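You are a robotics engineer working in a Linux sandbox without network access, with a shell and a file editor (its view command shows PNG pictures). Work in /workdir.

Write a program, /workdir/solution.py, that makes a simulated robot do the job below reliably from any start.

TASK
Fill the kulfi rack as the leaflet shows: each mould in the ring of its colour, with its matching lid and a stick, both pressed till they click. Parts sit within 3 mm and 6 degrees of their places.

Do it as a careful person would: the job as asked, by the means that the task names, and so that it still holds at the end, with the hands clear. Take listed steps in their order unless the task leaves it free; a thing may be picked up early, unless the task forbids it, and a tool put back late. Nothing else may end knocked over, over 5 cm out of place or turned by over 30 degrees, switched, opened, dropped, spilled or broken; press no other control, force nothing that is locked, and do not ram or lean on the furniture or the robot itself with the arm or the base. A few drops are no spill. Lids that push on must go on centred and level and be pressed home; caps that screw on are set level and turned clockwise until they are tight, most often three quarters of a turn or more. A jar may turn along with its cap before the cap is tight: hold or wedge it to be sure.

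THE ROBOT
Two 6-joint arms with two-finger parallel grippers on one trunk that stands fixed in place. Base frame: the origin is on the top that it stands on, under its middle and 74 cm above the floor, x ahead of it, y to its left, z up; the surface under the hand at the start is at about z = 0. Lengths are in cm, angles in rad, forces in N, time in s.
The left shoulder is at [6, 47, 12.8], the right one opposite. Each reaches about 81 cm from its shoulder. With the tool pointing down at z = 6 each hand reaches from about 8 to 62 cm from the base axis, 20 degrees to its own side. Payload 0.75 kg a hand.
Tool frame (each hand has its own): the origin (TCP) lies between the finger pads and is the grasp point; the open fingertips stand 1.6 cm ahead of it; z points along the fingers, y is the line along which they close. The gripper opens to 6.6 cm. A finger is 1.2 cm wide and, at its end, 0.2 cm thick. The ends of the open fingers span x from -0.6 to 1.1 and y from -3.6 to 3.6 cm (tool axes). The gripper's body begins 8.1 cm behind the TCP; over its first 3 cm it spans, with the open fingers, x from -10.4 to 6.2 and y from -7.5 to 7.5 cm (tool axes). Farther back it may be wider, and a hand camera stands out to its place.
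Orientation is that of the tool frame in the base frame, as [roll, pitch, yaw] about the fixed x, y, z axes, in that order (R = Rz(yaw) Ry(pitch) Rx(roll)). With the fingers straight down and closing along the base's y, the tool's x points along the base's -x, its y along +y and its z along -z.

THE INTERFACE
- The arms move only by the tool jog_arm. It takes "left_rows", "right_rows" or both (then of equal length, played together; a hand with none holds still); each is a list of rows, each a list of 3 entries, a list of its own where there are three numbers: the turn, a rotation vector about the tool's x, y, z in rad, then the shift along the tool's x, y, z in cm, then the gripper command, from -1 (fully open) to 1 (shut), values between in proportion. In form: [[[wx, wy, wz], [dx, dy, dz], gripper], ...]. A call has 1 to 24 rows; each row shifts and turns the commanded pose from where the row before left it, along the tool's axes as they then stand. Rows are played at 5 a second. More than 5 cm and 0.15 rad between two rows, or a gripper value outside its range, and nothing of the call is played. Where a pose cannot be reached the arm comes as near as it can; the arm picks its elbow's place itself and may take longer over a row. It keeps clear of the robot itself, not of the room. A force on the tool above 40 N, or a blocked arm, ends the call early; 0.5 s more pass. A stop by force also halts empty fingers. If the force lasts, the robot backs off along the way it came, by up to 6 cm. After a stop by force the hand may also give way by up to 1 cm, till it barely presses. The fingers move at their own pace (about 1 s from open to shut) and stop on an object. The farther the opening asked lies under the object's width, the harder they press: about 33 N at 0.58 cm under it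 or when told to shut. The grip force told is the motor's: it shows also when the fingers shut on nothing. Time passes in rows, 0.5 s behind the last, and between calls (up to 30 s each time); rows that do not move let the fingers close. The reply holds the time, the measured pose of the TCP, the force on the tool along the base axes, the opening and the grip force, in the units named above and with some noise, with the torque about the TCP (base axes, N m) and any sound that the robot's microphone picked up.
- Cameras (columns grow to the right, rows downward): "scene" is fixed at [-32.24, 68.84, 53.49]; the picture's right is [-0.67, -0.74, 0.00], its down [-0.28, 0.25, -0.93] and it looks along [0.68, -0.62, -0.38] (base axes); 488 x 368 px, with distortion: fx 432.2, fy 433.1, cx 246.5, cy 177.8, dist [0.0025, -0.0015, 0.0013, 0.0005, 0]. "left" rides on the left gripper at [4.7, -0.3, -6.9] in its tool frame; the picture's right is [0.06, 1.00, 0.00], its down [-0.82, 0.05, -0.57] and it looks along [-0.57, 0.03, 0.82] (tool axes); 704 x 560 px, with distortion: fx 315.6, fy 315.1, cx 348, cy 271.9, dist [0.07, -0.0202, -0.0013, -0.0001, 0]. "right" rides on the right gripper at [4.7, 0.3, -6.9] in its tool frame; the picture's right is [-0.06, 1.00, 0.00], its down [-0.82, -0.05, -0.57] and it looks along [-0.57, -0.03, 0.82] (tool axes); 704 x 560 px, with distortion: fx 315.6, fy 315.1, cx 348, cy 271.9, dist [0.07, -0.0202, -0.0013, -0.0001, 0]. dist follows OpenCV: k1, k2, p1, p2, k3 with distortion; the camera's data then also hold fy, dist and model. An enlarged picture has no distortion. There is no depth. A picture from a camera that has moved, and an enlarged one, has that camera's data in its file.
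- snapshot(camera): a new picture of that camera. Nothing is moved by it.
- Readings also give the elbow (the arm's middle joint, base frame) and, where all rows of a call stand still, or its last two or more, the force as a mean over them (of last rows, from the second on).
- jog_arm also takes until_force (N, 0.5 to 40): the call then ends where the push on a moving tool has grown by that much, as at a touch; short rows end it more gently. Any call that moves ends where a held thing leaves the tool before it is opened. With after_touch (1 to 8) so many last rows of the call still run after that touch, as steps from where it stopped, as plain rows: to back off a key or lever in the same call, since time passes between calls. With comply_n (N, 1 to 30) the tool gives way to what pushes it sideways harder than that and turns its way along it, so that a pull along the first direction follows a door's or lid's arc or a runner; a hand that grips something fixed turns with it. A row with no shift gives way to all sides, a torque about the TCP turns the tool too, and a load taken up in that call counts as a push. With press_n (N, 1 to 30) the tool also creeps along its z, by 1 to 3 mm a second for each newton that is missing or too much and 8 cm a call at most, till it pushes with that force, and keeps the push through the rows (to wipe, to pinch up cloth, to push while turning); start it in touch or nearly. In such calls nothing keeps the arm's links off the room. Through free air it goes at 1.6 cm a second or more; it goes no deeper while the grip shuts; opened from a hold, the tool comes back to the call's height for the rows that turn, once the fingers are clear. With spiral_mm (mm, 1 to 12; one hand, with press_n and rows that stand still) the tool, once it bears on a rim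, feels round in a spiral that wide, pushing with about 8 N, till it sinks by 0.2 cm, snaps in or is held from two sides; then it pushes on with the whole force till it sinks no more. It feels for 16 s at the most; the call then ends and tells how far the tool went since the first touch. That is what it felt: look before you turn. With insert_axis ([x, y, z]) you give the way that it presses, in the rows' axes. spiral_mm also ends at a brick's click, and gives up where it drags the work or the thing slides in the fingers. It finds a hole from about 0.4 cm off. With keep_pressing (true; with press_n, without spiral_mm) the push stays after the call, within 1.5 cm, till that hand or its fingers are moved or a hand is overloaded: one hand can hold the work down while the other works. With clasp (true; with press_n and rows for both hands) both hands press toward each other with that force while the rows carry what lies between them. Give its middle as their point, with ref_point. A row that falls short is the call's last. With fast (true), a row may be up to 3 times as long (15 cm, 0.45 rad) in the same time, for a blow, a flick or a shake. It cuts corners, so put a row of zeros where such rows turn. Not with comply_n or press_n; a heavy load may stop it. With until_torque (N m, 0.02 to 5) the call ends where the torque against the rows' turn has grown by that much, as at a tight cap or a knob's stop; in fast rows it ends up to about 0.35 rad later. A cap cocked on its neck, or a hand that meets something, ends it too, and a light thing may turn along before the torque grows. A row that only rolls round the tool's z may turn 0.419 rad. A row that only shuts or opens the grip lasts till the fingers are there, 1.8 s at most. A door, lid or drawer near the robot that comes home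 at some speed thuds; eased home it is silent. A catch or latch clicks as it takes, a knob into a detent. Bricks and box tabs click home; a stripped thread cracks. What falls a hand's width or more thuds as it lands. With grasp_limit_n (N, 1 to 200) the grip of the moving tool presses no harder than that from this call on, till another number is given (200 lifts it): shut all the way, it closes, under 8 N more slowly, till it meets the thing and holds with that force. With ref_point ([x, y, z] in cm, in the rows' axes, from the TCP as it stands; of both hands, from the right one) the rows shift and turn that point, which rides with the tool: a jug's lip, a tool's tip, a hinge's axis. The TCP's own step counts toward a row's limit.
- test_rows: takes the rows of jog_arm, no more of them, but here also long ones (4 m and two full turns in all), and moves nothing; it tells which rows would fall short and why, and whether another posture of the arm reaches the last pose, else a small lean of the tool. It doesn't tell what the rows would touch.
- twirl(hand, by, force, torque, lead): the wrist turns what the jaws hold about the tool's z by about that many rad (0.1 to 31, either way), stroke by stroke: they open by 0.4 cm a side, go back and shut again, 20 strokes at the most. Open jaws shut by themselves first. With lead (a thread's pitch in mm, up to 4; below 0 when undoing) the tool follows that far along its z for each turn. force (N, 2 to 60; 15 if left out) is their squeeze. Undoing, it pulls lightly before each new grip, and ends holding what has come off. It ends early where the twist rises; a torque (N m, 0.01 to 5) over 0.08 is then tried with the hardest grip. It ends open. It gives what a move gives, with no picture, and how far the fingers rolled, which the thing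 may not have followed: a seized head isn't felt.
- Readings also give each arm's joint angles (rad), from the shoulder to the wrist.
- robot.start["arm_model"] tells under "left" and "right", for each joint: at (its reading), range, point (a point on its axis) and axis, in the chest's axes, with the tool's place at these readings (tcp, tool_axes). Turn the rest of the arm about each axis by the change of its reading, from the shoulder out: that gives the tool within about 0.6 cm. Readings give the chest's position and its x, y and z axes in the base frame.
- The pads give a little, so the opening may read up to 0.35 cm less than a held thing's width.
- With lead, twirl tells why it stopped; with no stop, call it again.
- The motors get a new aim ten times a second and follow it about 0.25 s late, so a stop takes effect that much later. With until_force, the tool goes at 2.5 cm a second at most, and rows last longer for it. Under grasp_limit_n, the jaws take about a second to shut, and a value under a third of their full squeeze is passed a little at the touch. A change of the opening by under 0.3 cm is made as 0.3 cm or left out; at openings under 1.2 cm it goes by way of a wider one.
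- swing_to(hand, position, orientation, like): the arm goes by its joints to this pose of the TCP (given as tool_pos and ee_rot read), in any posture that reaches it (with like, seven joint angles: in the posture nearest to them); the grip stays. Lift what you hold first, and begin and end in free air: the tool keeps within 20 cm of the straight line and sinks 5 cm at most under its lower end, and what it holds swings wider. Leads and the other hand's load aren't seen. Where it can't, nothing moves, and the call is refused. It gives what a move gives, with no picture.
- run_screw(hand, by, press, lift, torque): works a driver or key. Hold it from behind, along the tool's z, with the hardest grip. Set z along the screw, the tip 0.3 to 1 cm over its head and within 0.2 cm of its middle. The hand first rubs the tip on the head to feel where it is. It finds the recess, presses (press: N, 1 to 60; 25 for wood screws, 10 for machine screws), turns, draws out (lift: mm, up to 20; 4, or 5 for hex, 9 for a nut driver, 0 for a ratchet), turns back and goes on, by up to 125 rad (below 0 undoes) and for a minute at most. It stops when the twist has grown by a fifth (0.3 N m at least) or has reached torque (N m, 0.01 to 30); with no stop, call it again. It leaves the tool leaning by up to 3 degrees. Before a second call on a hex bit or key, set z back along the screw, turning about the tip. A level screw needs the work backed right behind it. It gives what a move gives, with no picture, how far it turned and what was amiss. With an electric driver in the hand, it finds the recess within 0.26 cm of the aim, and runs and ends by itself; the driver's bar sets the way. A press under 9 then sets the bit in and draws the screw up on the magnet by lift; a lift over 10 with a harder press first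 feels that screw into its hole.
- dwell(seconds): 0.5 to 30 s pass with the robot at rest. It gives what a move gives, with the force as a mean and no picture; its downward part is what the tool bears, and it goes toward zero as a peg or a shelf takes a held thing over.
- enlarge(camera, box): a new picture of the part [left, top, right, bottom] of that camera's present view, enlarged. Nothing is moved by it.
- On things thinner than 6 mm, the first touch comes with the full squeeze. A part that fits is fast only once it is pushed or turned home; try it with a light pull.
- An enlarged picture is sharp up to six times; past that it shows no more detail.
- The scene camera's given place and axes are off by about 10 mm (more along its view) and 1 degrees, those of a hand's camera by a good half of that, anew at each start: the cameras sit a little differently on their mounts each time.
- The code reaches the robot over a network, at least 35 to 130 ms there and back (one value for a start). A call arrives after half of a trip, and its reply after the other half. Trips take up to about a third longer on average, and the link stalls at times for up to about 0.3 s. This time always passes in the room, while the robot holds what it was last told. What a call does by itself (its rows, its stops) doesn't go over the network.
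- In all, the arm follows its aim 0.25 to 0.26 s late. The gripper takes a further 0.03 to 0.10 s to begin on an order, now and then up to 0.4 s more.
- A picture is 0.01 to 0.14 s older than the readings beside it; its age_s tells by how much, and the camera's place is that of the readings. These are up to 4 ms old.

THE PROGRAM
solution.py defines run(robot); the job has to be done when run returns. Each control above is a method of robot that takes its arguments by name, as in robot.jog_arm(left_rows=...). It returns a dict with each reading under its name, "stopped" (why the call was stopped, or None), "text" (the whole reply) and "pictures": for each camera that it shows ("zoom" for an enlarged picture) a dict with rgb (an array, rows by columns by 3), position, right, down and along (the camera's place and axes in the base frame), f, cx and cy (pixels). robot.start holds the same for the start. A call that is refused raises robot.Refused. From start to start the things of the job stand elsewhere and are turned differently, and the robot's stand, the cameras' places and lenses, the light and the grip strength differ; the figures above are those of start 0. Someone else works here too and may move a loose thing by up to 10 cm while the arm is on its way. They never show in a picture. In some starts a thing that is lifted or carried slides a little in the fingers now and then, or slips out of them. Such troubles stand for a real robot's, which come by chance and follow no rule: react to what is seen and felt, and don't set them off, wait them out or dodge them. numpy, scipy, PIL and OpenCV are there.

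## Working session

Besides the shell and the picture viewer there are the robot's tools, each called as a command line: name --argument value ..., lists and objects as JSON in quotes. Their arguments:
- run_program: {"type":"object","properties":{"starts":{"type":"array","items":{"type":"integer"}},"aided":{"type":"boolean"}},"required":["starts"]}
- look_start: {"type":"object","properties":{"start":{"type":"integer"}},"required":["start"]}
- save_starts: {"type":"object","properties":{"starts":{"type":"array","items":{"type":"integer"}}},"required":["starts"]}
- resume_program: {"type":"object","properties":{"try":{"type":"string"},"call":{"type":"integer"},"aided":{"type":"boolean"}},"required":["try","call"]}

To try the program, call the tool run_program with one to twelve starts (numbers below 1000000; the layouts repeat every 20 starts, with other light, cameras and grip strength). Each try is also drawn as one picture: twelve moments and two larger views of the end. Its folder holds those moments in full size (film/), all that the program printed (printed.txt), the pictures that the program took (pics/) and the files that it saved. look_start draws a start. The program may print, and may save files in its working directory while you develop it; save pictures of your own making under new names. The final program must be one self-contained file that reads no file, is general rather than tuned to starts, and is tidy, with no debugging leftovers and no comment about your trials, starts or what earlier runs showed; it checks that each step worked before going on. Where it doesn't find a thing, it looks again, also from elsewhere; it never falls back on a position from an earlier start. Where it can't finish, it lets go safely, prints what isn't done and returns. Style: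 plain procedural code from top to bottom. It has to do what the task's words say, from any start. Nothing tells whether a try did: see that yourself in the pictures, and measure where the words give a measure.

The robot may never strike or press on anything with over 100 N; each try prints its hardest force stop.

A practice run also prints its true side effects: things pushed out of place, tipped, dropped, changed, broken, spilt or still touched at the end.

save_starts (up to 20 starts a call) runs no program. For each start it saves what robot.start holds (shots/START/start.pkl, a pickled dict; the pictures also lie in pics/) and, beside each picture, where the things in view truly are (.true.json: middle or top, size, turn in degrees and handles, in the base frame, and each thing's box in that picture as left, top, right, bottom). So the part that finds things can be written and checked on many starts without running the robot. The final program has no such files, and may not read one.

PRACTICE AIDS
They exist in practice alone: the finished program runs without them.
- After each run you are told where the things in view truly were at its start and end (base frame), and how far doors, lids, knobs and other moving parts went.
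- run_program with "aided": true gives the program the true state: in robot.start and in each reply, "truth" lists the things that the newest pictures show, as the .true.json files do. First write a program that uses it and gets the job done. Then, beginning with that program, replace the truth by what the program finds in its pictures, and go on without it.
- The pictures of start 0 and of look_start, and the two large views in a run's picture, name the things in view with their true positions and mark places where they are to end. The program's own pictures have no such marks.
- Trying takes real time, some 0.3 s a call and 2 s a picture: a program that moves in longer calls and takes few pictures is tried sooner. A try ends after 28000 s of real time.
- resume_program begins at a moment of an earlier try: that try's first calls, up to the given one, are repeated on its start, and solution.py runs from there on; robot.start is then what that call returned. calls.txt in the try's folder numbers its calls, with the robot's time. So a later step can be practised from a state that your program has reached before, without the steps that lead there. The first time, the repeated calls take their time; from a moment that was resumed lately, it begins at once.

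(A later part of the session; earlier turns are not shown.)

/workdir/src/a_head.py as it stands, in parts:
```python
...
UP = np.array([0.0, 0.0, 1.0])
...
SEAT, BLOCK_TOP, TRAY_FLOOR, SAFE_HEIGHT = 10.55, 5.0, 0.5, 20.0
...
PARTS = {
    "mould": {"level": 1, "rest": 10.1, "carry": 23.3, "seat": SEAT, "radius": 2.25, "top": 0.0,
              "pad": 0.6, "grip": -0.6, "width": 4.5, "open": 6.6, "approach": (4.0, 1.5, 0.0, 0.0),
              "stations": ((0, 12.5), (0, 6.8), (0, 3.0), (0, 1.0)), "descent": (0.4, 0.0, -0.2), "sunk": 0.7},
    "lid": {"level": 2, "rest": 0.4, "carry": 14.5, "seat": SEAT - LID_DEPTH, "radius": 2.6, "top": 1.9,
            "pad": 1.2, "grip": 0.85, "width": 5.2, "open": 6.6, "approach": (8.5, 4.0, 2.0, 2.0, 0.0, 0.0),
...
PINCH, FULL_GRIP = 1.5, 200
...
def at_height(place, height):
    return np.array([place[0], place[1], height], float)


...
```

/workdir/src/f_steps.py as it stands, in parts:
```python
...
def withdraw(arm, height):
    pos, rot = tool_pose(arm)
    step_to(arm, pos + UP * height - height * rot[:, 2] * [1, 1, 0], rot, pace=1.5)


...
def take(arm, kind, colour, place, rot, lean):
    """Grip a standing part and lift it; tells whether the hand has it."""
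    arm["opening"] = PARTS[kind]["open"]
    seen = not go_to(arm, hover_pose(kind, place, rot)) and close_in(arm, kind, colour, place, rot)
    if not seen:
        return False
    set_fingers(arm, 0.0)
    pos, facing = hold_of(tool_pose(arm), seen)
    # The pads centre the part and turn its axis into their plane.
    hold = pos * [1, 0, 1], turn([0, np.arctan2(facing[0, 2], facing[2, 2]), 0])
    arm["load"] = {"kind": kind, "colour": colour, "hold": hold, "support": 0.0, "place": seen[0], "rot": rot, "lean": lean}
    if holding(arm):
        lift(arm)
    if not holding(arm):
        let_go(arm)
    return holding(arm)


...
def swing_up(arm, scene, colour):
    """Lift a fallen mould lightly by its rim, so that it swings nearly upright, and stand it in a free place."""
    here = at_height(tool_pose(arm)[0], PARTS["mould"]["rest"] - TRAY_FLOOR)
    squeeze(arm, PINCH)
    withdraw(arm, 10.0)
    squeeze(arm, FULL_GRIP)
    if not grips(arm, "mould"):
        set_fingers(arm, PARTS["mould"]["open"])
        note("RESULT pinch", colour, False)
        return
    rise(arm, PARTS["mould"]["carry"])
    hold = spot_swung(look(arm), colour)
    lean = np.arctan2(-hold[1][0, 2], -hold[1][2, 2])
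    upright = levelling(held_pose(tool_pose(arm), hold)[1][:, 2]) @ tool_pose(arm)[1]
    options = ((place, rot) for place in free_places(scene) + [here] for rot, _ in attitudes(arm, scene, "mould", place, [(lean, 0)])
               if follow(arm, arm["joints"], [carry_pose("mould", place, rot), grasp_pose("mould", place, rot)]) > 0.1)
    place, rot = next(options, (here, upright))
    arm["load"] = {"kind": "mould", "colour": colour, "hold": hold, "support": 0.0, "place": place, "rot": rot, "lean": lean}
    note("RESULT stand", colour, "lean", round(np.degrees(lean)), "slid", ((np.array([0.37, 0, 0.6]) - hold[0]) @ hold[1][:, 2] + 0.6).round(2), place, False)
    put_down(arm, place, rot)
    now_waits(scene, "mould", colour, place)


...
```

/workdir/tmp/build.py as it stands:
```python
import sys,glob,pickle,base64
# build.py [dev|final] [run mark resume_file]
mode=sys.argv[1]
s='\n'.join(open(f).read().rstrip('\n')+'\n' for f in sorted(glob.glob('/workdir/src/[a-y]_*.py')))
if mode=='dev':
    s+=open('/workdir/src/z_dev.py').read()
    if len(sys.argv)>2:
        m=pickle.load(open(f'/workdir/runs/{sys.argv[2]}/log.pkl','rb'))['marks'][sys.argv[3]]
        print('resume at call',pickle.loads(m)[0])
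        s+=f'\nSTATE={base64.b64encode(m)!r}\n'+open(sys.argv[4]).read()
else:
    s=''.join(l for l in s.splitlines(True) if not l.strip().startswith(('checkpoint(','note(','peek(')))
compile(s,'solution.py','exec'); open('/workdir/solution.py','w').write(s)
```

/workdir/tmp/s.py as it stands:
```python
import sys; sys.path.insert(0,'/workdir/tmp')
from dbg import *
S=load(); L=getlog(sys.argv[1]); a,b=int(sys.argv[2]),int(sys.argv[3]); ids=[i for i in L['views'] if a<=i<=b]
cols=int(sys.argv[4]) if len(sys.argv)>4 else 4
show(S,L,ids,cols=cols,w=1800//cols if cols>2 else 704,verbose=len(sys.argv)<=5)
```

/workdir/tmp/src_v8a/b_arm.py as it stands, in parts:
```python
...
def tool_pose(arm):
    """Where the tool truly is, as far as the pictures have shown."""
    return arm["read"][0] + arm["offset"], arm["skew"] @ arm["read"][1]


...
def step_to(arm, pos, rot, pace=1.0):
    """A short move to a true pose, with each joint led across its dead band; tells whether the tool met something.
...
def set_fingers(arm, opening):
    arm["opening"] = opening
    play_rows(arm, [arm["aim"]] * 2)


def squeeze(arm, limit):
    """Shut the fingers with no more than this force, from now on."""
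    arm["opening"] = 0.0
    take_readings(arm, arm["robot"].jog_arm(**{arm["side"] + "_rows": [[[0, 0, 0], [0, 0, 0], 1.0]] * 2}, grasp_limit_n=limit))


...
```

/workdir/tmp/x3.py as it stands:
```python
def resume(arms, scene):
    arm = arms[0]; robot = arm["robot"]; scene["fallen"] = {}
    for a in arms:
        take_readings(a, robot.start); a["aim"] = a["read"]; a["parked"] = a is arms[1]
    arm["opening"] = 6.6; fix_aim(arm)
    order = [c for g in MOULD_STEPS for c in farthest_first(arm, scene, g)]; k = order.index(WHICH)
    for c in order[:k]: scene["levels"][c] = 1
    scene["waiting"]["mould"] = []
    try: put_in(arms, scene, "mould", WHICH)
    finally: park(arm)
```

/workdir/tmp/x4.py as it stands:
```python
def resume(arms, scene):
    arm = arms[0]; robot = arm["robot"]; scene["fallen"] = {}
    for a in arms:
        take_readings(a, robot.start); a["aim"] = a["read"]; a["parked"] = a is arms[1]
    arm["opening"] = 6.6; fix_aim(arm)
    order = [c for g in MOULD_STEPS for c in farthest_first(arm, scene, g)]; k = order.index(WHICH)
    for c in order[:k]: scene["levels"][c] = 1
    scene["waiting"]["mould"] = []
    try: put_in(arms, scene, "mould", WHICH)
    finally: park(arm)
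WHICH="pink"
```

```bash
cd /workdir && python3 tmp/n.py 035_start402 19 84 "pink k" all | cut -c1-170 | head -90; python3 tmp/s.py 035_start402 22 80 4 q
```

```text
19 swing_to
20 l 7 [21.   33.96 26.51] [ 1.  0. -4.] 6.6   ['travel', 'go_to']
21 dwell
22 snap ['look_from', 'survey'] mould_[32.97 31.03 10.03][ 1. -0.]:0.90 mould_[21.57 17.22  2.06][-22. -53.]:0.96
      T [('pim', [23.4, 21.7, 2.5], 94)]
23 l 17 [19.74 26.77 19.9 ] [ 0. -3.  4.] 4.1   ['travel', 'go_to']
24 snap ['reach_round', 'stand_up'] mould_[21.91 17.48  1.87][-21. -53.]:0.97
      T [('pim', [23.4, 21.7, 2.5], 94)]
25 l 9 [22.97 27.79 11.92] [ 0. -0.  4.] 4.1   ['step_to', 'settle']
26 snap ['reach_round', 'stand_up'] mould_[21.79 17.46  1.89][-21. -53.]:0.93
      T [('pim', [23.4, 21.7, 2.5], 94)]
27 l 5 [23.88 26.24  7.52] [-0. -1.  4.] 4.1   ['step_to', 'settle']
28 snap ['reach_round', 'stand_up'] mould_[21.73 17.35  1.94][-21. -53.]:0.94
      T [('pim', [23.4, 21.7, 2.5], 94)]
29 l 1 [23.8  26.16  7.25] [-3.  4. -0.] 4.1   ['step_to', 'settle']
30 snap ['reach_round', 'stand_up'] mould_[21.7  17.35  1.93][-21. -53.]:0.96
      T [('pim', [23.4, 21.7, 2.5], 94)]
31 l 2 [24.16 25.52  6.07] [ 1. -0.  4.] 4.1   ['step_to', 'settle']
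32 snap ['reach_round', 'stand_up'] mould_[21.68 17.27  1.96][-21. -53.]:0.94
      T [('pim', [23.4, 21.7, 2.5], 94)]
33 l 2 [24.1  25.36  4.93] [ 1. -0.  4.] 4.1   ['step_to', 'settle']
34 l 1 [24.19 25.38  4.89] [-5.  3. -0.] 4.1   ['step_to', 'settle'] lying 0.7 0.9381443298969072
35 l 2 [24.34 25.17  4.11] [ 0. -0.  3.] 4.1   ['step_to', 'settle']
36 l 1 [24.27 24.99  4.24] [ 0.  1. -1.] 4.1   ['step_to', 'settle']
37 l 1 [24.45 25.12  4.16] [ 5. -4. -3.] 4.1   ['step_to', 'settle'] lying 0.0 0.9381443298969072
38 l 1 [24.57 24.88  3.78] [0. 0. 3.] 4.1   ['step_to', 'settle']
39 l 2 [24.57 24.78  3.71] [ 1. -1.  3.] 3.02   ['set_fingers', 'lay_aside']
40 l 5 [23.42 26.59  9.36] [ 1. -0. -6.] 3.02   ['step_to', 'withdraw']
41 l 4 [23.21 26.76 19.14] [ 2.  0. -4.] 3.02   ['travel', 'rise']
42 l 11 [38.48 53.92 19.9 ] [-6. -2. -3.] 3.02   ['travel', 'lay_aside']
43 l 6 [38.92 53.96  8.99] [1. 1. 1.] 3.02   ['step_to', 'lay_aside']
44 l 2 [38.97 53.96  6.14] [ 0. -1.  1.] 3.02   ['step_to', 'lay_aside']
45 l 1 [38.98 54.02  5.36] [1. 1. 2.] 3.02   ['step_to', 'lay_aside']
46 l 1 [39.01 54.01  4.88] [2. 1. 4.] 3.02   ['step_to', 'lay_aside']
47 l 1 [38.96 53.99  4.18] [1. 0. 4.] 3.02   ['step_to', 'lay_aside']
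48 l 1 [38.97 54.04  3.76] [2. 0. 3.] 3.02   ['step_to', 'lay_aside']
49 l 2 [38.96 54.04  3.61] [-0. -1.  2.] 4.12   ['set_fingers', 'lay_aside']
50 l 5 [37.87 55.75  9.15] [ 1. -0. -5.] 4.12   ['step_to', 'withdraw']
51 l 4 [37.74 55.65 19.37] [ 1.  0. -3.] 4.12   ['travel', 'rise']
52 l 18 [20.83 34.31 26.69] [-2.  3. -5.] 4.12   ['travel', 'go_to']
53 dwell
54 snap ['look_from', 'survey'] mould_[32.98 31.04 10.01][ 1. -0.]:0.86 mould_[28.37 17.59  3.73][-10.  56.]:0.14
      T [('pim', [37.4, 51.2, 2.5], 75)]
55 l 4 [33.46 34.08 26.96] [-6.  2. -4.] 4.12   ['travel', 'go_to']
56 dwell
57 snap ['look_from', 'survey'] mould_[32.95 31.08 10.12][ 0. -0.]:0.92 mould_[34.99 47.22  3.95][-27. -48.]:0.77
      T [('pim', [37.4, 51.2, 2.5], 75)]
58 l 18 [36.95 50.54 21.66] [0. 0. 2.] 5.62   ['travel', 'go_to']
59 snap ['reach_round', 'stand_up'] mould_[35.01 47.42  3.25][-28. -49.]:0.92
      T [('pim', [37.4, 51.2, 2.5], 75)]
60 l 10 [35.2  47.72 12.69] [3. 1. 2.] 5.62   ['step_to', 'settle']
61 snap ['reach_round', 'stand_up'] mould_[35.13 47.35  3.67][-28. -49.]:0.82
      T [('pim', [37.4, 51.2, 2.5], 75)]
62 l 5 [35.16 47.46  8.07] [ 1. -0.  2.] 5.62   ['step_to', 'settle']
63 snap ['reach_round', 'stand_up'] mould_[35.17 47.3   3.67][-28. -49.]:0.81
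      T [('pim', [37.4, 51.2, 2.5], 75)]
64 l 1 [35.19 47.47  8.05] [-6. -1. -1.] 5.62   ['step_to', 'settle']
65 snap ['reach_round', 'stand_up'] mould_[35.15 47.33  3.68][-28. -49.]:0.81
      T [('pim', [37.4, 51.2, 2.5], 75)]
66 l 2 [35.29 47.46  6.71] [0. 1. 3.] 5.62   ['step_to', 'settle']
67 snap ['reach_round', 'stand_up'] mould_[35.18 47.29  3.63][-28. -49.]:0.79
      T [('pim', [37.4, 51.2, 2.5], 75)]
68 l 2 [35.2  47.41  5.56] [1. 0. 2.] 5.62   ['step_to', 'settle'] lying 0.7 0.7904411764705882
69 l 1 [35.3  47.54  4.83] [1. 0. 2.] 5.62   ['step_to', 'settle'] lying 0.0 0.7904411764705882
70 l 1 [35.19 47.37  4.02] [0. 0. 4.] 5.62   ['step_to', 'settle']
71 l 1 [35.34 47.43  4.  ] [ 6. -1. -2.] 5.62   ['step_to', 'settle']
72 l 1 [35.2  47.47  4.  ] [ 1.  0. -4.] 5.62   ['step_to', 'settle']
73 l 2 [35.2 47.6  4. ] [ 2. -1. -0.] 4.38   ['swing_up', 'stand_up']
74 l 7 [35.51 47.72 14.02] [2. 0. 0.] 3.02 stopped in row 7 (le  ['step_to', 'withdraw']
75 l 2 [35.47 47.77 14.02] [ 0.  0. -1.] 0.0   ['swing_up', 'stand_up']
76 l 2 [35.47 47.74 14.02] [-1.  1. -1.] 6.6   ['set_fingers', 'swing_up'] RESULT pinch pink False
77 l 3 [35.32 47.79 19.58] [ 2. -0. -4.] 6.6   ['travel', 'rise']
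78 l 18 [20.92 34.03 26.76] [ 1. -0. -4.] 6.6   ['travel', 'go_to']
79 dwell
80 snap ['look_from', 'survey'] mould_[33.   31.06 10.  ][ 1. -0.]:0.86
      T [('pim', [36.0, 49.5, 4.9], 0)]
81 l 6 [35.36 49.21 23.57] [-5. -0. -3.] 6.6   ['travel', 'go_to']
82 l 4 [35.99 49.45 14.38] [-0.  0.  4.] 6.6   ['step_to', 'close_in']
83 snap ['close_in', 'take'] mould_[35.88 49.46  9.38][-2. -1.]:0.48 mould_[35.98 49.57  9.27][1. 1.]:0.54
      T [('pim', [36.0, 49.5, 4.9], 0)]
84 l 4 [36.48 49.58 10.69] [ 0. -2.  3.] 6.6   ['step_to', 'settle']
```

```bash
cd /workdir && python3 - <<'E'
p='src/f_steps.py'; s=open(p).read()
s=s.replace('''    here = at_height(tool_pose(arm)[0], PARTS["mould"]["rest"] - TRAY_FLOOR)
    squeeze(arm, PINCH)
    withdraw(arm, 10.0)
''','''    here = at_height(tool_pose(arm)[0], PARTS["mould"]["rest"] - TRAY_FLOOR)
    squeeze(arm, PINCH)
    # Its foot barely leaves the table, so it cannot slide out of the light grip.
    step_to(arm, here + 0.9 * UP, tool_pose(arm)[1])
''')
s=s.replace('''    set_fingers(arm, 0.0)
    withdraw(arm, 6.0)
    if arm["width"]''','''    set_fingers(arm, 0.0)
    step_to(arm, start + 6 * UP, rot)
    if arm["width"]''')
open(p,'w').write(s)
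E
python3 tmp/build.py dev 033_start405 surveyed tmp/x4.py; for r in 405 406 403 404; do grep -n "dwell" runs/033_start$r/calls.txt | tail -0; done
```

```text
resume at call 18
```

resume_program --try "033_start405" --call 39 --aided true

```text
start 405: the program ran to its end; ended at 212 s after 133 calls; force stops 0; side effects: none; picture: runs/036_start405/film.png
truly, at the start (base frame, cm): kulfi rack middle [36.4, 8.3, 2.8], turned 101.0 degrees; pink kulfi mould middle [23.9, 29.6, 5.3], turned -89.0 degrees; yellow kulfi mould middle [36.7, 40.3, 5.3], turned -89.0 degrees; green kulfi mould middle [40.9, 29.9, 5.3], turned -89.0 degrees; orange kulfi mould middle [32.4, 29.8, 5.3], turned -89.0 degrees; blue kulfi mould middle [27.7, 40.2, 5.3], turned -89.0 degrees; pink mould lid middle [38.8, -17.7, 1.2], turned -91.0 degrees; kulfi stick middle [24.6, -24.3, 4.9], turned -91.0 degrees; yellow mould lid middle [25.7, -11.0, 1.2], turned -91.0 degrees; kulfi stick middle [29.4, -24.4, 4.9], turned -91.0 degrees; green mould lid middle [29.8, -17.5, 1.2], turned -91.0 degrees; kulfi stick middle [34.2, -24.5, 4.9], turned -91.0 degrees; orange mould lid middle [43.3, -11.4, 1.2], turned -91.0 degrees; kulfi stick middle [39.0, -24.6, 4.9], turned -91.0 degrees; blue mould lid middle [34.5, -11.2, 1.2], turned -91.0 degrees; kulfi stick middle [43.8, -24.7, 4.9], turned -91.0 degrees
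truly, at the end (base frame, cm): kulfi rack middle [36.4, 8.3, 2.8], turned 101.0 degrees; pink kulfi mould middle [34.7, 0.1, 5.8], turned -75.0 degrees; yellow kulfi mould middle [36.7, 40.3, 5.3], turned -89.0 degrees; green kulfi mould middle [40.9, 29.9, 5.3], turned -89.0 degrees; orange kulfi mould middle [32.4, 29.8, 5.3], turned -89.0 degrees; blue kulfi mould middle [27.7, 40.2, 5.3], turned -89.0 degrees; pink mould lid middle [38.8, -17.7, 1.2], turned -91.0 degrees; kulfi stick middle [24.6, -24.3, 4.9], turned -91.0 degrees; yellow mould lid middle [25.7, -11.0, 1.2], turned -91.0 degrees; kulfi stick middle [29.4, -24.4, 4.9], turned -91.0 degrees; green mould lid middle [29.8, -17.5, 1.2], turned -91.0 degrees; kulfi stick middle [34.2, -24.5, 4.9], turned -91.0 degrees; orange mould lid middle [43.3, -11.4, 1.2], turned -91.0 degrees; kulfi stick middle [39.0, -24.6, 4.9], turned -91.0 degrees; blue mould lid middle [34.5, -11.2, 1.2], turned -91.0 degrees; kulfi stick middle [43.8, -24.7, 4.9], turned -91.0 degrees
22 RESULT plan pink [31.3 19.8  3.2] 7.8 [ 0.18 -0.08 -0.98] False
88 RESULT plan pink [40.5 50.5  2.3] 0.0 [-0.18  0.09 -0.98] False
107 RESULT stand pink lean -7 slid 0.41 [23.72 29.19 10.1 ] False
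cpu 32 calls 151
```

```bash
cd /workdir && (cat tmp/x3.py; echo 'WHICH="green"') > tmp/x4.py; python3 tmp/build.py dev 033_start406 surveyed tmp/x4.py
```

```text
resume at call 18
```

resume_program --try "033_start406" --call 130 --aided true

```text
start 406: the program ran to its end; ended at 353 s after 162 calls; force stops 0; side effects: none; picture: runs/037_start406/film.png
truly, at the start (base frame, cm): kulfi rack middle [26.5, 11.1, 2.8], turned 161.0 degrees; pink kulfi mould middle [25.5, 29.7, 5.3], turned -88.0 degrees; yellow kulfi mould middle [38.1, 40.7, 5.3], turned -88.0 degrees; green kulfi mould middle [42.4, 30.3, 5.3], turned -88.0 degrees; orange kulfi mould middle [33.9, 30.0, 5.3], turned -88.0 degrees; blue kulfi mould middle [29.1, 40.4, 5.3], turned -88.0 degrees; pink mould lid middle [38.2, -15.7, 1.2], turned -91.0 degrees; kulfi stick middle [23.9, -22.3, 4.9], turned -91.0 degrees; yellow mould lid middle [25.0, -9.0, 1.2], turned -91.0 degrees; kulfi stick middle [28.7, -22.4, 4.9], turned -91.0 degrees; green mould lid middle [29.2, -15.5, 1.2], turned -91.0 degrees; kulfi stick middle [33.5, -22.5, 4.9], turned -91.0 degrees; orange mould lid middle [42.6, -9.4, 1.2], turned -91.0 degrees; kulfi stick middle [38.3, -22.6, 4.9], turned -91.0 degrees; blue mould lid middle [33.8, -9.2, 1.2], turned -91.0 degrees; kulfi stick middle [43.1, -22.7, 4.9], turned -91.0 degrees
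truly, at the end (base frame, cm): kulfi rack middle [26.5, 11.1, 2.8], turned 161.0 degrees; pink kulfi mould middle [32.6, 5.5, 5.8], turned -104.0 degrees; yellow kulfi mould middle [25.4, 8.1, 5.8], turned -139.0 degrees; green kulfi mould middle [47.5, 72.3, 1.9], turned -68.0 degrees; orange kulfi mould middle [33.9, 29.4, 5.3], turned -90.0 degrees; blue kulfi mould middle [29.4, 39.8, 5.3], turned -90.0 degrees; pink mould lid middle [38.2, -15.7, 1.2], turned -91.0 degrees; kulfi stick middle [23.9, -22.3, 4.9], turned -91.0 degrees; yellow mould lid middle [25.0, -9.0, 1.2], turned -91.0 degrees; kulfi stick middle [28.7, -22.4, 4.9], turned -91.0 degrees; green mould lid middle [29.2, -15.5, 1.2], turned -91.0 degrees; kulfi stick middle [33.5, -22.5, 4.9], turned -91.0 degrees; orange mould lid middle [42.6, -9.4, 1.2], turned -91.0 degrees; kulfi stick middle [38.3, -22.6, 4.9], turned -91.0 degrees; blue mould lid middle [33.8, -9.2, 1.2], turned -91.0 degrees; kulfi stick middle [43.1, -22.7, 4.9], turned -91.0 degrees
25 RESULT plan green [40.2 14.5  2. ] 7.8 [-0.35  0.02 -0.94] False
64 RESULT plan green [43.7 47.5  1.5] 0.0 [-0.  0. -1.] False
81 RESULT pinch green False
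91 RESULT plan green [43.5 47.3  2.4] 0.0 [-0.11  0.17 -0.98] False
STOP 110 stopped in row 9 (left hand): the held thing left the tool; the commanded pose is now the measured one ['step_to:255', 'swing_up:1425', 'stand_up:1457', 'put_in:1466']
112 RESULT pinch green False
Traceback (most recent call last):
  File "solution.py", line 1650, in run
    resume(arms, scene)
    ~~~~~~^^^^^^^^^^^^^
  File "solution.py", line 1682, in resume
    try: put_in(arms, scene, "mould", WHICH)
         ~~~~~~^^^^^^^^^^^^^^^^^^^^^^^^^^^^^
  File "solution.py", line 1474, in put_in
    raise RuntimeError(f"no {kind} for the {colour} ring was found")
RuntimeError: no mould for the green ring was found

cpu 46 calls 180
```

```bash
cd /workdir && (cat tmp/x3.py; echo 'WHICH="blue"') > tmp/x4.py; python3 tmp/build.py dev 033_start403 surveyed tmp/x4.py
```

```text
resume at call 27
```

resume_program --try "033_start403" --call 256 --aided true

```text
start 403: the program ran to its end; ended at 374 s after 65 calls; force stops 0; side effects: none; picture: runs/038_start403/film.png
truly, at the start (base frame, cm): kulfi rack middle [32.5, 12.7, 2.8], turned -162.0 degrees; pink kulfi mould middle [24.5, 31.0, 5.3], turned -90.0 degrees; yellow kulfi mould middle [37.5, 41.5, 5.3], turned -90.0 degrees; green kulfi mould middle [41.5, 31.0, 5.3], turned -90.0 degrees; orange kulfi mould middle [33.0, 31.0, 5.3], turned -90.0 degrees; blue kulfi mould middle [28.5, 41.5, 5.3], turned -90.0 degrees; pink mould lid middle [37.5, -18.9, 1.2], turned -90.0 degrees; kulfi stick middle [23.4, -25.9, 4.9], turned -90.0 degrees; yellow mould lid middle [24.1, -12.6, 1.2], turned -90.0 degrees; kulfi stick middle [28.2, -25.9, 4.9], turned -90.0 degrees; green mould lid middle [28.5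, -19.0, 1.2], turned -90.0 degrees; kulfi stick middle [33.0, -25.8, 4.9], turned -90.0 degrees; orange mould lid middle [41.7, -12.5, 1.2], turned -90.0 degrees; kulfi stick middle [37.8, -25.8, 4.9], turned -90.0 degrees; blue mould lid middle [32.9, -12.5, 1.2], turned -90.0 degrees; kulfi stick middle [42.6, -25.8, 4.9], turned -90.0 degrees
truly, at the end (base frame, cm): kulfi rack middle [32.5, 12.7, 2.8], turned -162.0 degrees; pink kulfi mould middle [40.8, 11.8, 5.8], turned -90.0 degrees; yellow kulfi mould middle [33.5, 9.5, 5.8], turned -134.0 degrees; green kulfi mould middle [26.4, 7.2, 5.8], turned -129.0 degrees; orange kulfi mould middle [35.2, 16.9, 5.8], turned -128.0 degrees; blue kulfi mould middle [27.9, 14.7, 5.8], turned 80.0 degrees; pink mould lid middle [37.5, -18.9, 1.2], turned -90.0 degrees; kulfi stick middle [23.4, -25.9, 4.9], turned -90.0 degrees; yellow mould lid middle [24.1, -12.6, 1.2], turned -90.0 degrees; kulfi stick middle [28.2, -25.9, 4.9], turned -90.0 degrees; green mould lid middle [28.5, -19.0, 1.2], turned -90.0 degrees; kulfi stick middle [33.0, -25.8, 4.9], turned -90.0 degrees; orange mould lid middle [41.7, -12.5, 1.2], turned -90.0 degrees; kulfi stick middle [37.8, -25.8, 4.9], turned -90.0 degrees; blue mould lid middle [32.9, -12.5, 1.2], turned -90.0 degrees; kulfi stick middle [42.6, -25.8, 4.9], turned -90.0 degrees
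31 RESULT plan blue [22.6 56.7  1.3] 0.0 [ 0.07 -0.19 -0.98] False
51 RESULT stand blue lean 1 slid 0.76 [37.86 42.12 10.1 ] False
cpu 5 calls 92
```

```bash
cd /workdir && (cat tmp/x3.py; echo 'WHICH="orange"') > tmp/x4.py; python3 tmp/build.py dev 033_start404 surveyed tmp/x4.py
```

```text
resume at call 24
```

resume_program --try "033_start404" --call 243 --aided true

```text
start 404: the program ran to its end; ended at 361 s after 76 calls; force stops 0; side effects: none; picture: runs/039_start404/film.png
truly, at the start (base frame, cm): kulfi rack middle [37.8, 5.7, 2.8], turned 84.0 degrees; pink kulfi mould middle [26.4, 25.0, 5.3], turned -88.0 degrees; yellow kulfi mould middle [39.0, 36.0, 5.3], turned -88.0 degrees; green kulfi mould middle [43.4, 25.6, 5.3], turned -88.0 degrees; orange kulfi mould middle [34.9, 25.3, 5.3], turned -88.0 degrees; blue kulfi mould middle [30.0, 35.6, 5.3], turned -88.0 degrees; pink mould lid middle [37.6, -22.4, 1.2], turned -92.0 degrees; kulfi stick middle [23.3, -28.9, 4.9], turned -92.0 degrees; yellow mould lid middle [24.5, -15.6, 1.2], turned -92.0 degrees; kulfi stick middle [28.0, -29.0, 4.9], turned -92.0 degrees; green mould lid middle [28.6, -22.2, 1.2], turned -92.0 degrees; kulfi stick middle [32.8, -29.2, 4.9], turned -92.0 degrees; orange mould lid middle [42.1, -16.2, 1.2], turned -92.0 degrees; kulfi stick middle [37.6, -29.3, 4.9], turned -92.0 degrees; blue mould lid middle [33.3, -15.9, 1.2], turned -92.0 degrees; kulfi stick middle [42.4, -29.5, 4.9], turned -92.0 degrees
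truly, at the end (base frame, cm): kulfi rack middle [37.8, 5.7, 2.8], turned 84.0 degrees; pink kulfi mould middle [33.8, -1.6, 5.8], turned -127.0 degrees; yellow kulfi mould middle [34.7, 6.0, 5.8], turned -128.0 degrees; green kulfi mould middle [35.3, 13.7, 5.8], turned -104.0 degrees; orange kulfi mould middle [40.7, 1.5, 5.8], turned 13.0 degrees; blue kulfi mould middle [30.0, 35.7, 5.3], turned -89.0 degrees; pink mould lid middle [37.6, -22.4, 1.2], turned -92.0 degrees; kulfi stick middle [23.3, -28.9, 4.9], turned -92.0 degrees; yellow mould lid middle [24.5, -15.6, 1.2], turned -92.0 degrees; kulfi stick middle [28.0, -29.0, 4.9], turned -92.0 degrees; green mould lid middle [28.6, -22.2, 1.2], turned -92.0 degrees; kulfi stick middle [32.8, -29.2, 4.9], turned -92.0 degrees; orange mould lid middle [42.1, -16.2, 1.2], turned -92.0 degrees; kulfi stick middle [37.6, -29.3, 4.9], turned -92.0 degrees; blue mould lid middle [33.3, -15.9, 1.2], turned -92.0 degrees; kulfi stick middle [42.4, -29.5, 4.9], turned -92.0 degrees
28 RESULT plan orange [25.7 29.9  3.3] 0.0 [ 0.33  0.12 -0.94] False
51 RESULT stand orange lean -1 slid 0.3 [43.28 25.67 10.1 ] False
cpu 5 calls 100
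```

```bash
cd /workdir && python3 tmp/n.py 037_start406 36 118 "green k" all | grep -v "^[0-9]* dwell" | cut -c1-150 | awk 'NR<=14 || NR>28' | head -100; python3 tmp/s.py 037_start406 60 135 4 q
```

```text
36 l 2 [36.23 21.26  3.48] [0. 0. 4.] 4.09   ['step_to', 'settle']
37 l 1 [36.21 21.17  3.45] [-7.  4. -0.] 4.09   ['step_to', 'settle']
38 l 1 [36.45 21.09  3.54] [-3.  2. -2.] 4.09   ['step_to', 'settle'] lying 0.7 0.865979381443299
39 l 2 [36.24 21.08  3.04] [ 6. -3.  0.] 4.09   ['step_to', 'settle'] lying 0.0 0.865979381443299
40 l 2 [35.82 21.2   2.23] [ 1. -2.  2.] 4.09   ['step_to', 'settle']
41 l 1 [35.82 21.24  2.16] [-7.  5.  2.] 4.07   ['step_to', 'settle']
42 l 1 [35.95 21.1   2.16] [-6.  5.  1.] 4.09   ['step_to', 'settle']
43 l 2 [35.95 21.09  2.16] [-6.  5.  0.] 3.04   ['set_fingers', 'lay_aside']
44 l 7 [35.99 21.31  7.36] [ 1.  0. -7.] 3.01   ['step_to', 'lay_aside']
45 l 4 [35.94 21.47 19.22] [-0.  0. -4.] 2.99   ['travel', 'rise']
46 l 11 [38.97 53.99 20.03] [-7. -2. -5.] 2.99   ['travel', 'lay_aside']
47 l 7 [39.02 54.1   7.73] [0. 1. 7.] 2.99   ['step_to', 'lay_aside']
48 l 2 [38.97 54.17  4.52] [0. 3. 4.] 2.99   ['step_to', 'lay_aside']
49 l 1 [38.97 54.07  3.83] [1. 3. 4.] 2.99   ['step_to', 'lay_aside']
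      T [('grm', [40.8, 51.1, 1.9], 84)]
65 l 9 [41.34 50.73 19.6 ] [9. 1. 1.] 5.59   ['travel', 'go_to']
66 snap ['reach_round', 'stand_up'] mould_[43.53 47.62  2.14][ 32. -48.]:0.95
      T [('grm', [40.8, 51.1, 1.9], 84)]
67 l 10 [43.34 47.84 12.04] [2. 1. 2.] 5.59   ['step_to', 'settle']
68 snap ['reach_round', 'stand_up'] mould_[43.45 47.43  2.27][ 32. -48.]:0.91
      T [('grm', [40.8, 51.1, 1.9], 84)]
69 l 6 [43.23 47.59  6.98] [1. 1. 2.] 5.59   ['step_to', 'settle']
70 snap ['reach_round', 'stand_up'] mould_[43.46 47.31  2.28][ 32. -48.]:0.87
      T [('grm', [40.8, 51.1, 1.9], 84)]
71 l 1 [43.31 47.49  6.72] [-4.  1. -0.] 5.59   ['step_to', 'settle']
72 snap ['reach_round', 'stand_up'] mould_[43.44 47.3   2.27][ 32. -48.]:0.86
      T [('grm', [40.8, 51.1, 1.9], 84)]
73 l 2 [43.37 47.4   5.24] [ 0. -0.  2.] 5.59   ['step_to', 'settle']
74 snap ['reach_round', 'stand_up'] mould_[43.41 47.29  2.29][ 32. -48.]:0.79
      T [('grm', [40.8, 51.1, 1.9], 84)]
75 l 2 [43.24 47.4   4.19] [ 1. -0.  3.] 5.59   ['step_to', 'settle'] lying 0.7 0.7926829268292683
76 l 1 [43.23 47.42  3.46] [ 2. -0.  4.] 5.59   ['step_to', 'settle'] lying 0.0 0.7926829268292683
77 l 1 [43.21 47.51  2.87] [-0.  1. 10.] 5.63   ['step_to', 'settle']
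78 l 2 [43.14 47.42  2.85] [-3. -2. 11.] 5.28   ['swing_up', 'stand_up']
79 l 9 [43.17 47.86 10.3 ] [ 0.  1. -3.] 0.0   ['step_to', 'swing_up']
80 l 2 [43.21 47.81 10.3 ] [ 1. -0. -2.] 0.0   ['swing_up', 'stand_up']
81 l 2 [43.2  47.85 10.3 ] [ 1.  0. -4.] 6.6   ['set_fingers', 'swing_up'] RESULT pinch green False
82 l 4 [43.15 47.82 19.14] [ 0.  1. -5.] 6.6   ['travel', 'rise']
83 l 9 [21.23 33.78 26.95] [ 5. -3.  3.] 6.6   ['travel', 'go_to']
85 snap ['look_from', 'survey'] mould_[33.83 29.17 10.05][ 1. -0.]:0.85 mould_[41.11 48.84  3.09][-56.  -9.]:0.12
      T [('grm', [40.8, 51.2, 1.9], 84)]
86 l 4 [33.66 33.95 26.72] [-5.  2. -5.] 6.6   ['travel', 'go_to']
88 snap ['look_from', 'survey'] mould_[29.39 39.77 10.32][-1. -3.]:0.84 mould_[45.09 48.46 -1.39][ 32. -48.]:0.78
      T [('grm', [40.8, 51.2, 1.9], 84)]
89 l 3 [45.03 34.04 26.81] [-8.  3. -6.] 6.6   ['travel', 'go_to']
91 snap ['look_from', 'survey'] mould_[55.16 16.95  9.89][-0.  1.]:0.15 mould_[43.47 47.34  2.39][ 31. -48.]:0.79
      T [('grm', [40.8, 51.2, 1.9], 84)]
92 l 9 [43.46 47.45 19.55] [ 9. -1.  1.] 5.59   ['travel', 'go_to']
93 snap ['reach_round', 'stand_up'] mould_[43.46 47.48  2.28][ 30. -48.]:0.95
      T [('grm', [40.8, 51.2, 1.9], 84)]
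94 l 9 [44.13 46.09 11.97] [ 1. -1.  3.] 5.59   ['step_to', 'settle']
95 snap ['reach_round', 'stand_up'] mould_[43.39 47.34  2.29][ 30. -48.]:0.90
      T [('grm', [40.8, 51.2, 1.9], 84)]
96 l 6 [43.74 46.92  6.7 ] [ 1. -0.  3.] 5.59   ['step_to', 'settle']
97 snap ['reach_round', 'stand_up'] mould_[43.36 47.23  2.37][ 30. -48.]:0.88
      T [('grm', [40.8, 51.2, 1.9], 84)]
98 l 1 [43.65 46.77  6.63] [-7.  1.  0.] 5.59   ['step_to', 'settle']
99 snap ['reach_round', 'stand_up'] mould_[43.37 47.22  2.37][ 30. -48.]:0.87
      T [('grm', [40.8, 51.2, 1.9], 84)]
100 l 2 [43.65 46.95  5.3 ] [ 2. -1.  3.] 5.59   ['step_to', 'settle']
101 snap ['reach_round', 'stand_up'] mould_[43.35 47.2   2.35][ 30. -48.]:0.84
      T [('grm', [40.8, 51.2, 1.9], 84)]
102 l 2 [43.4  46.98  4.23] [ 1. -1.  3.] 5.59   ['step_to', 'settle'] lying 0.7 0.8382352941176471
103 l 1 [43.24 47.33  3.38] [ 2. -1.  3.] 5.59   ['step_to', 'settle']
104 l 1 [43.2  47.29  3.37] [-7.  1. -0.] 5.59   ['step_to', 'settle']
105 l 1 [43.45 47.17  3.58] [-8.  1.  0.] 5.59   ['step_to', 'settle'] lying 0.0 0.8382352941176471
106 l 2 [43.49 47.34  2.92] [ 2. -0.  4.] 5.59   ['step_to', 'settle']
107 l 1 [43.38 47.34  2.87] [ 5. -0.  3.] 5.57   ['step_to', 'settle']
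108 l 1 [43.31 47.32  2.86] [ 3. -0.  4.] 5.57   ['step_to', 'settle']
109 l 2 [42.95 47.19  2.75] [ 3. -1.  4.] 4.38   ['swing_up', 'stand_up']
110 l 9 [43.43 47.43 10.34] [2. 0. 1.] 2.66 stopped in row 9 (le  ['step_to', 'swing_up']
111 l 2 [43.43 47.43 10.34] [ 2. -0.  1.] 0.0   ['swing_up', 'stand_up']
112 l 2 [43.43 47.43 10.34] [ 1. -1. -0.] 6.6   ['set_fingers', 'swing_up'] RESULT pinch green False
113 l 4 [43.19 47.45 19.78] [ 1.  0. -4.] 6.6   ['travel', 'rise']
114 l 9 [21.04 33.78 27.19] [ 3. -3.  4.] 6.6   ['travel', 'go_to']
116 snap ['look_from', 'survey'] mould_[33.89 29.14 10.  ][ 1. -0.]:0.87 mould_[19.27  8.28  3.85][ 12. -56.]:0.13
      T [('grm', [47.5, 72.3, 1.9], 84)]
117 l 4 [33.72 34.14 27.35] [-4.  2. -4.] 6.6   ['travel', 'go_to']
```

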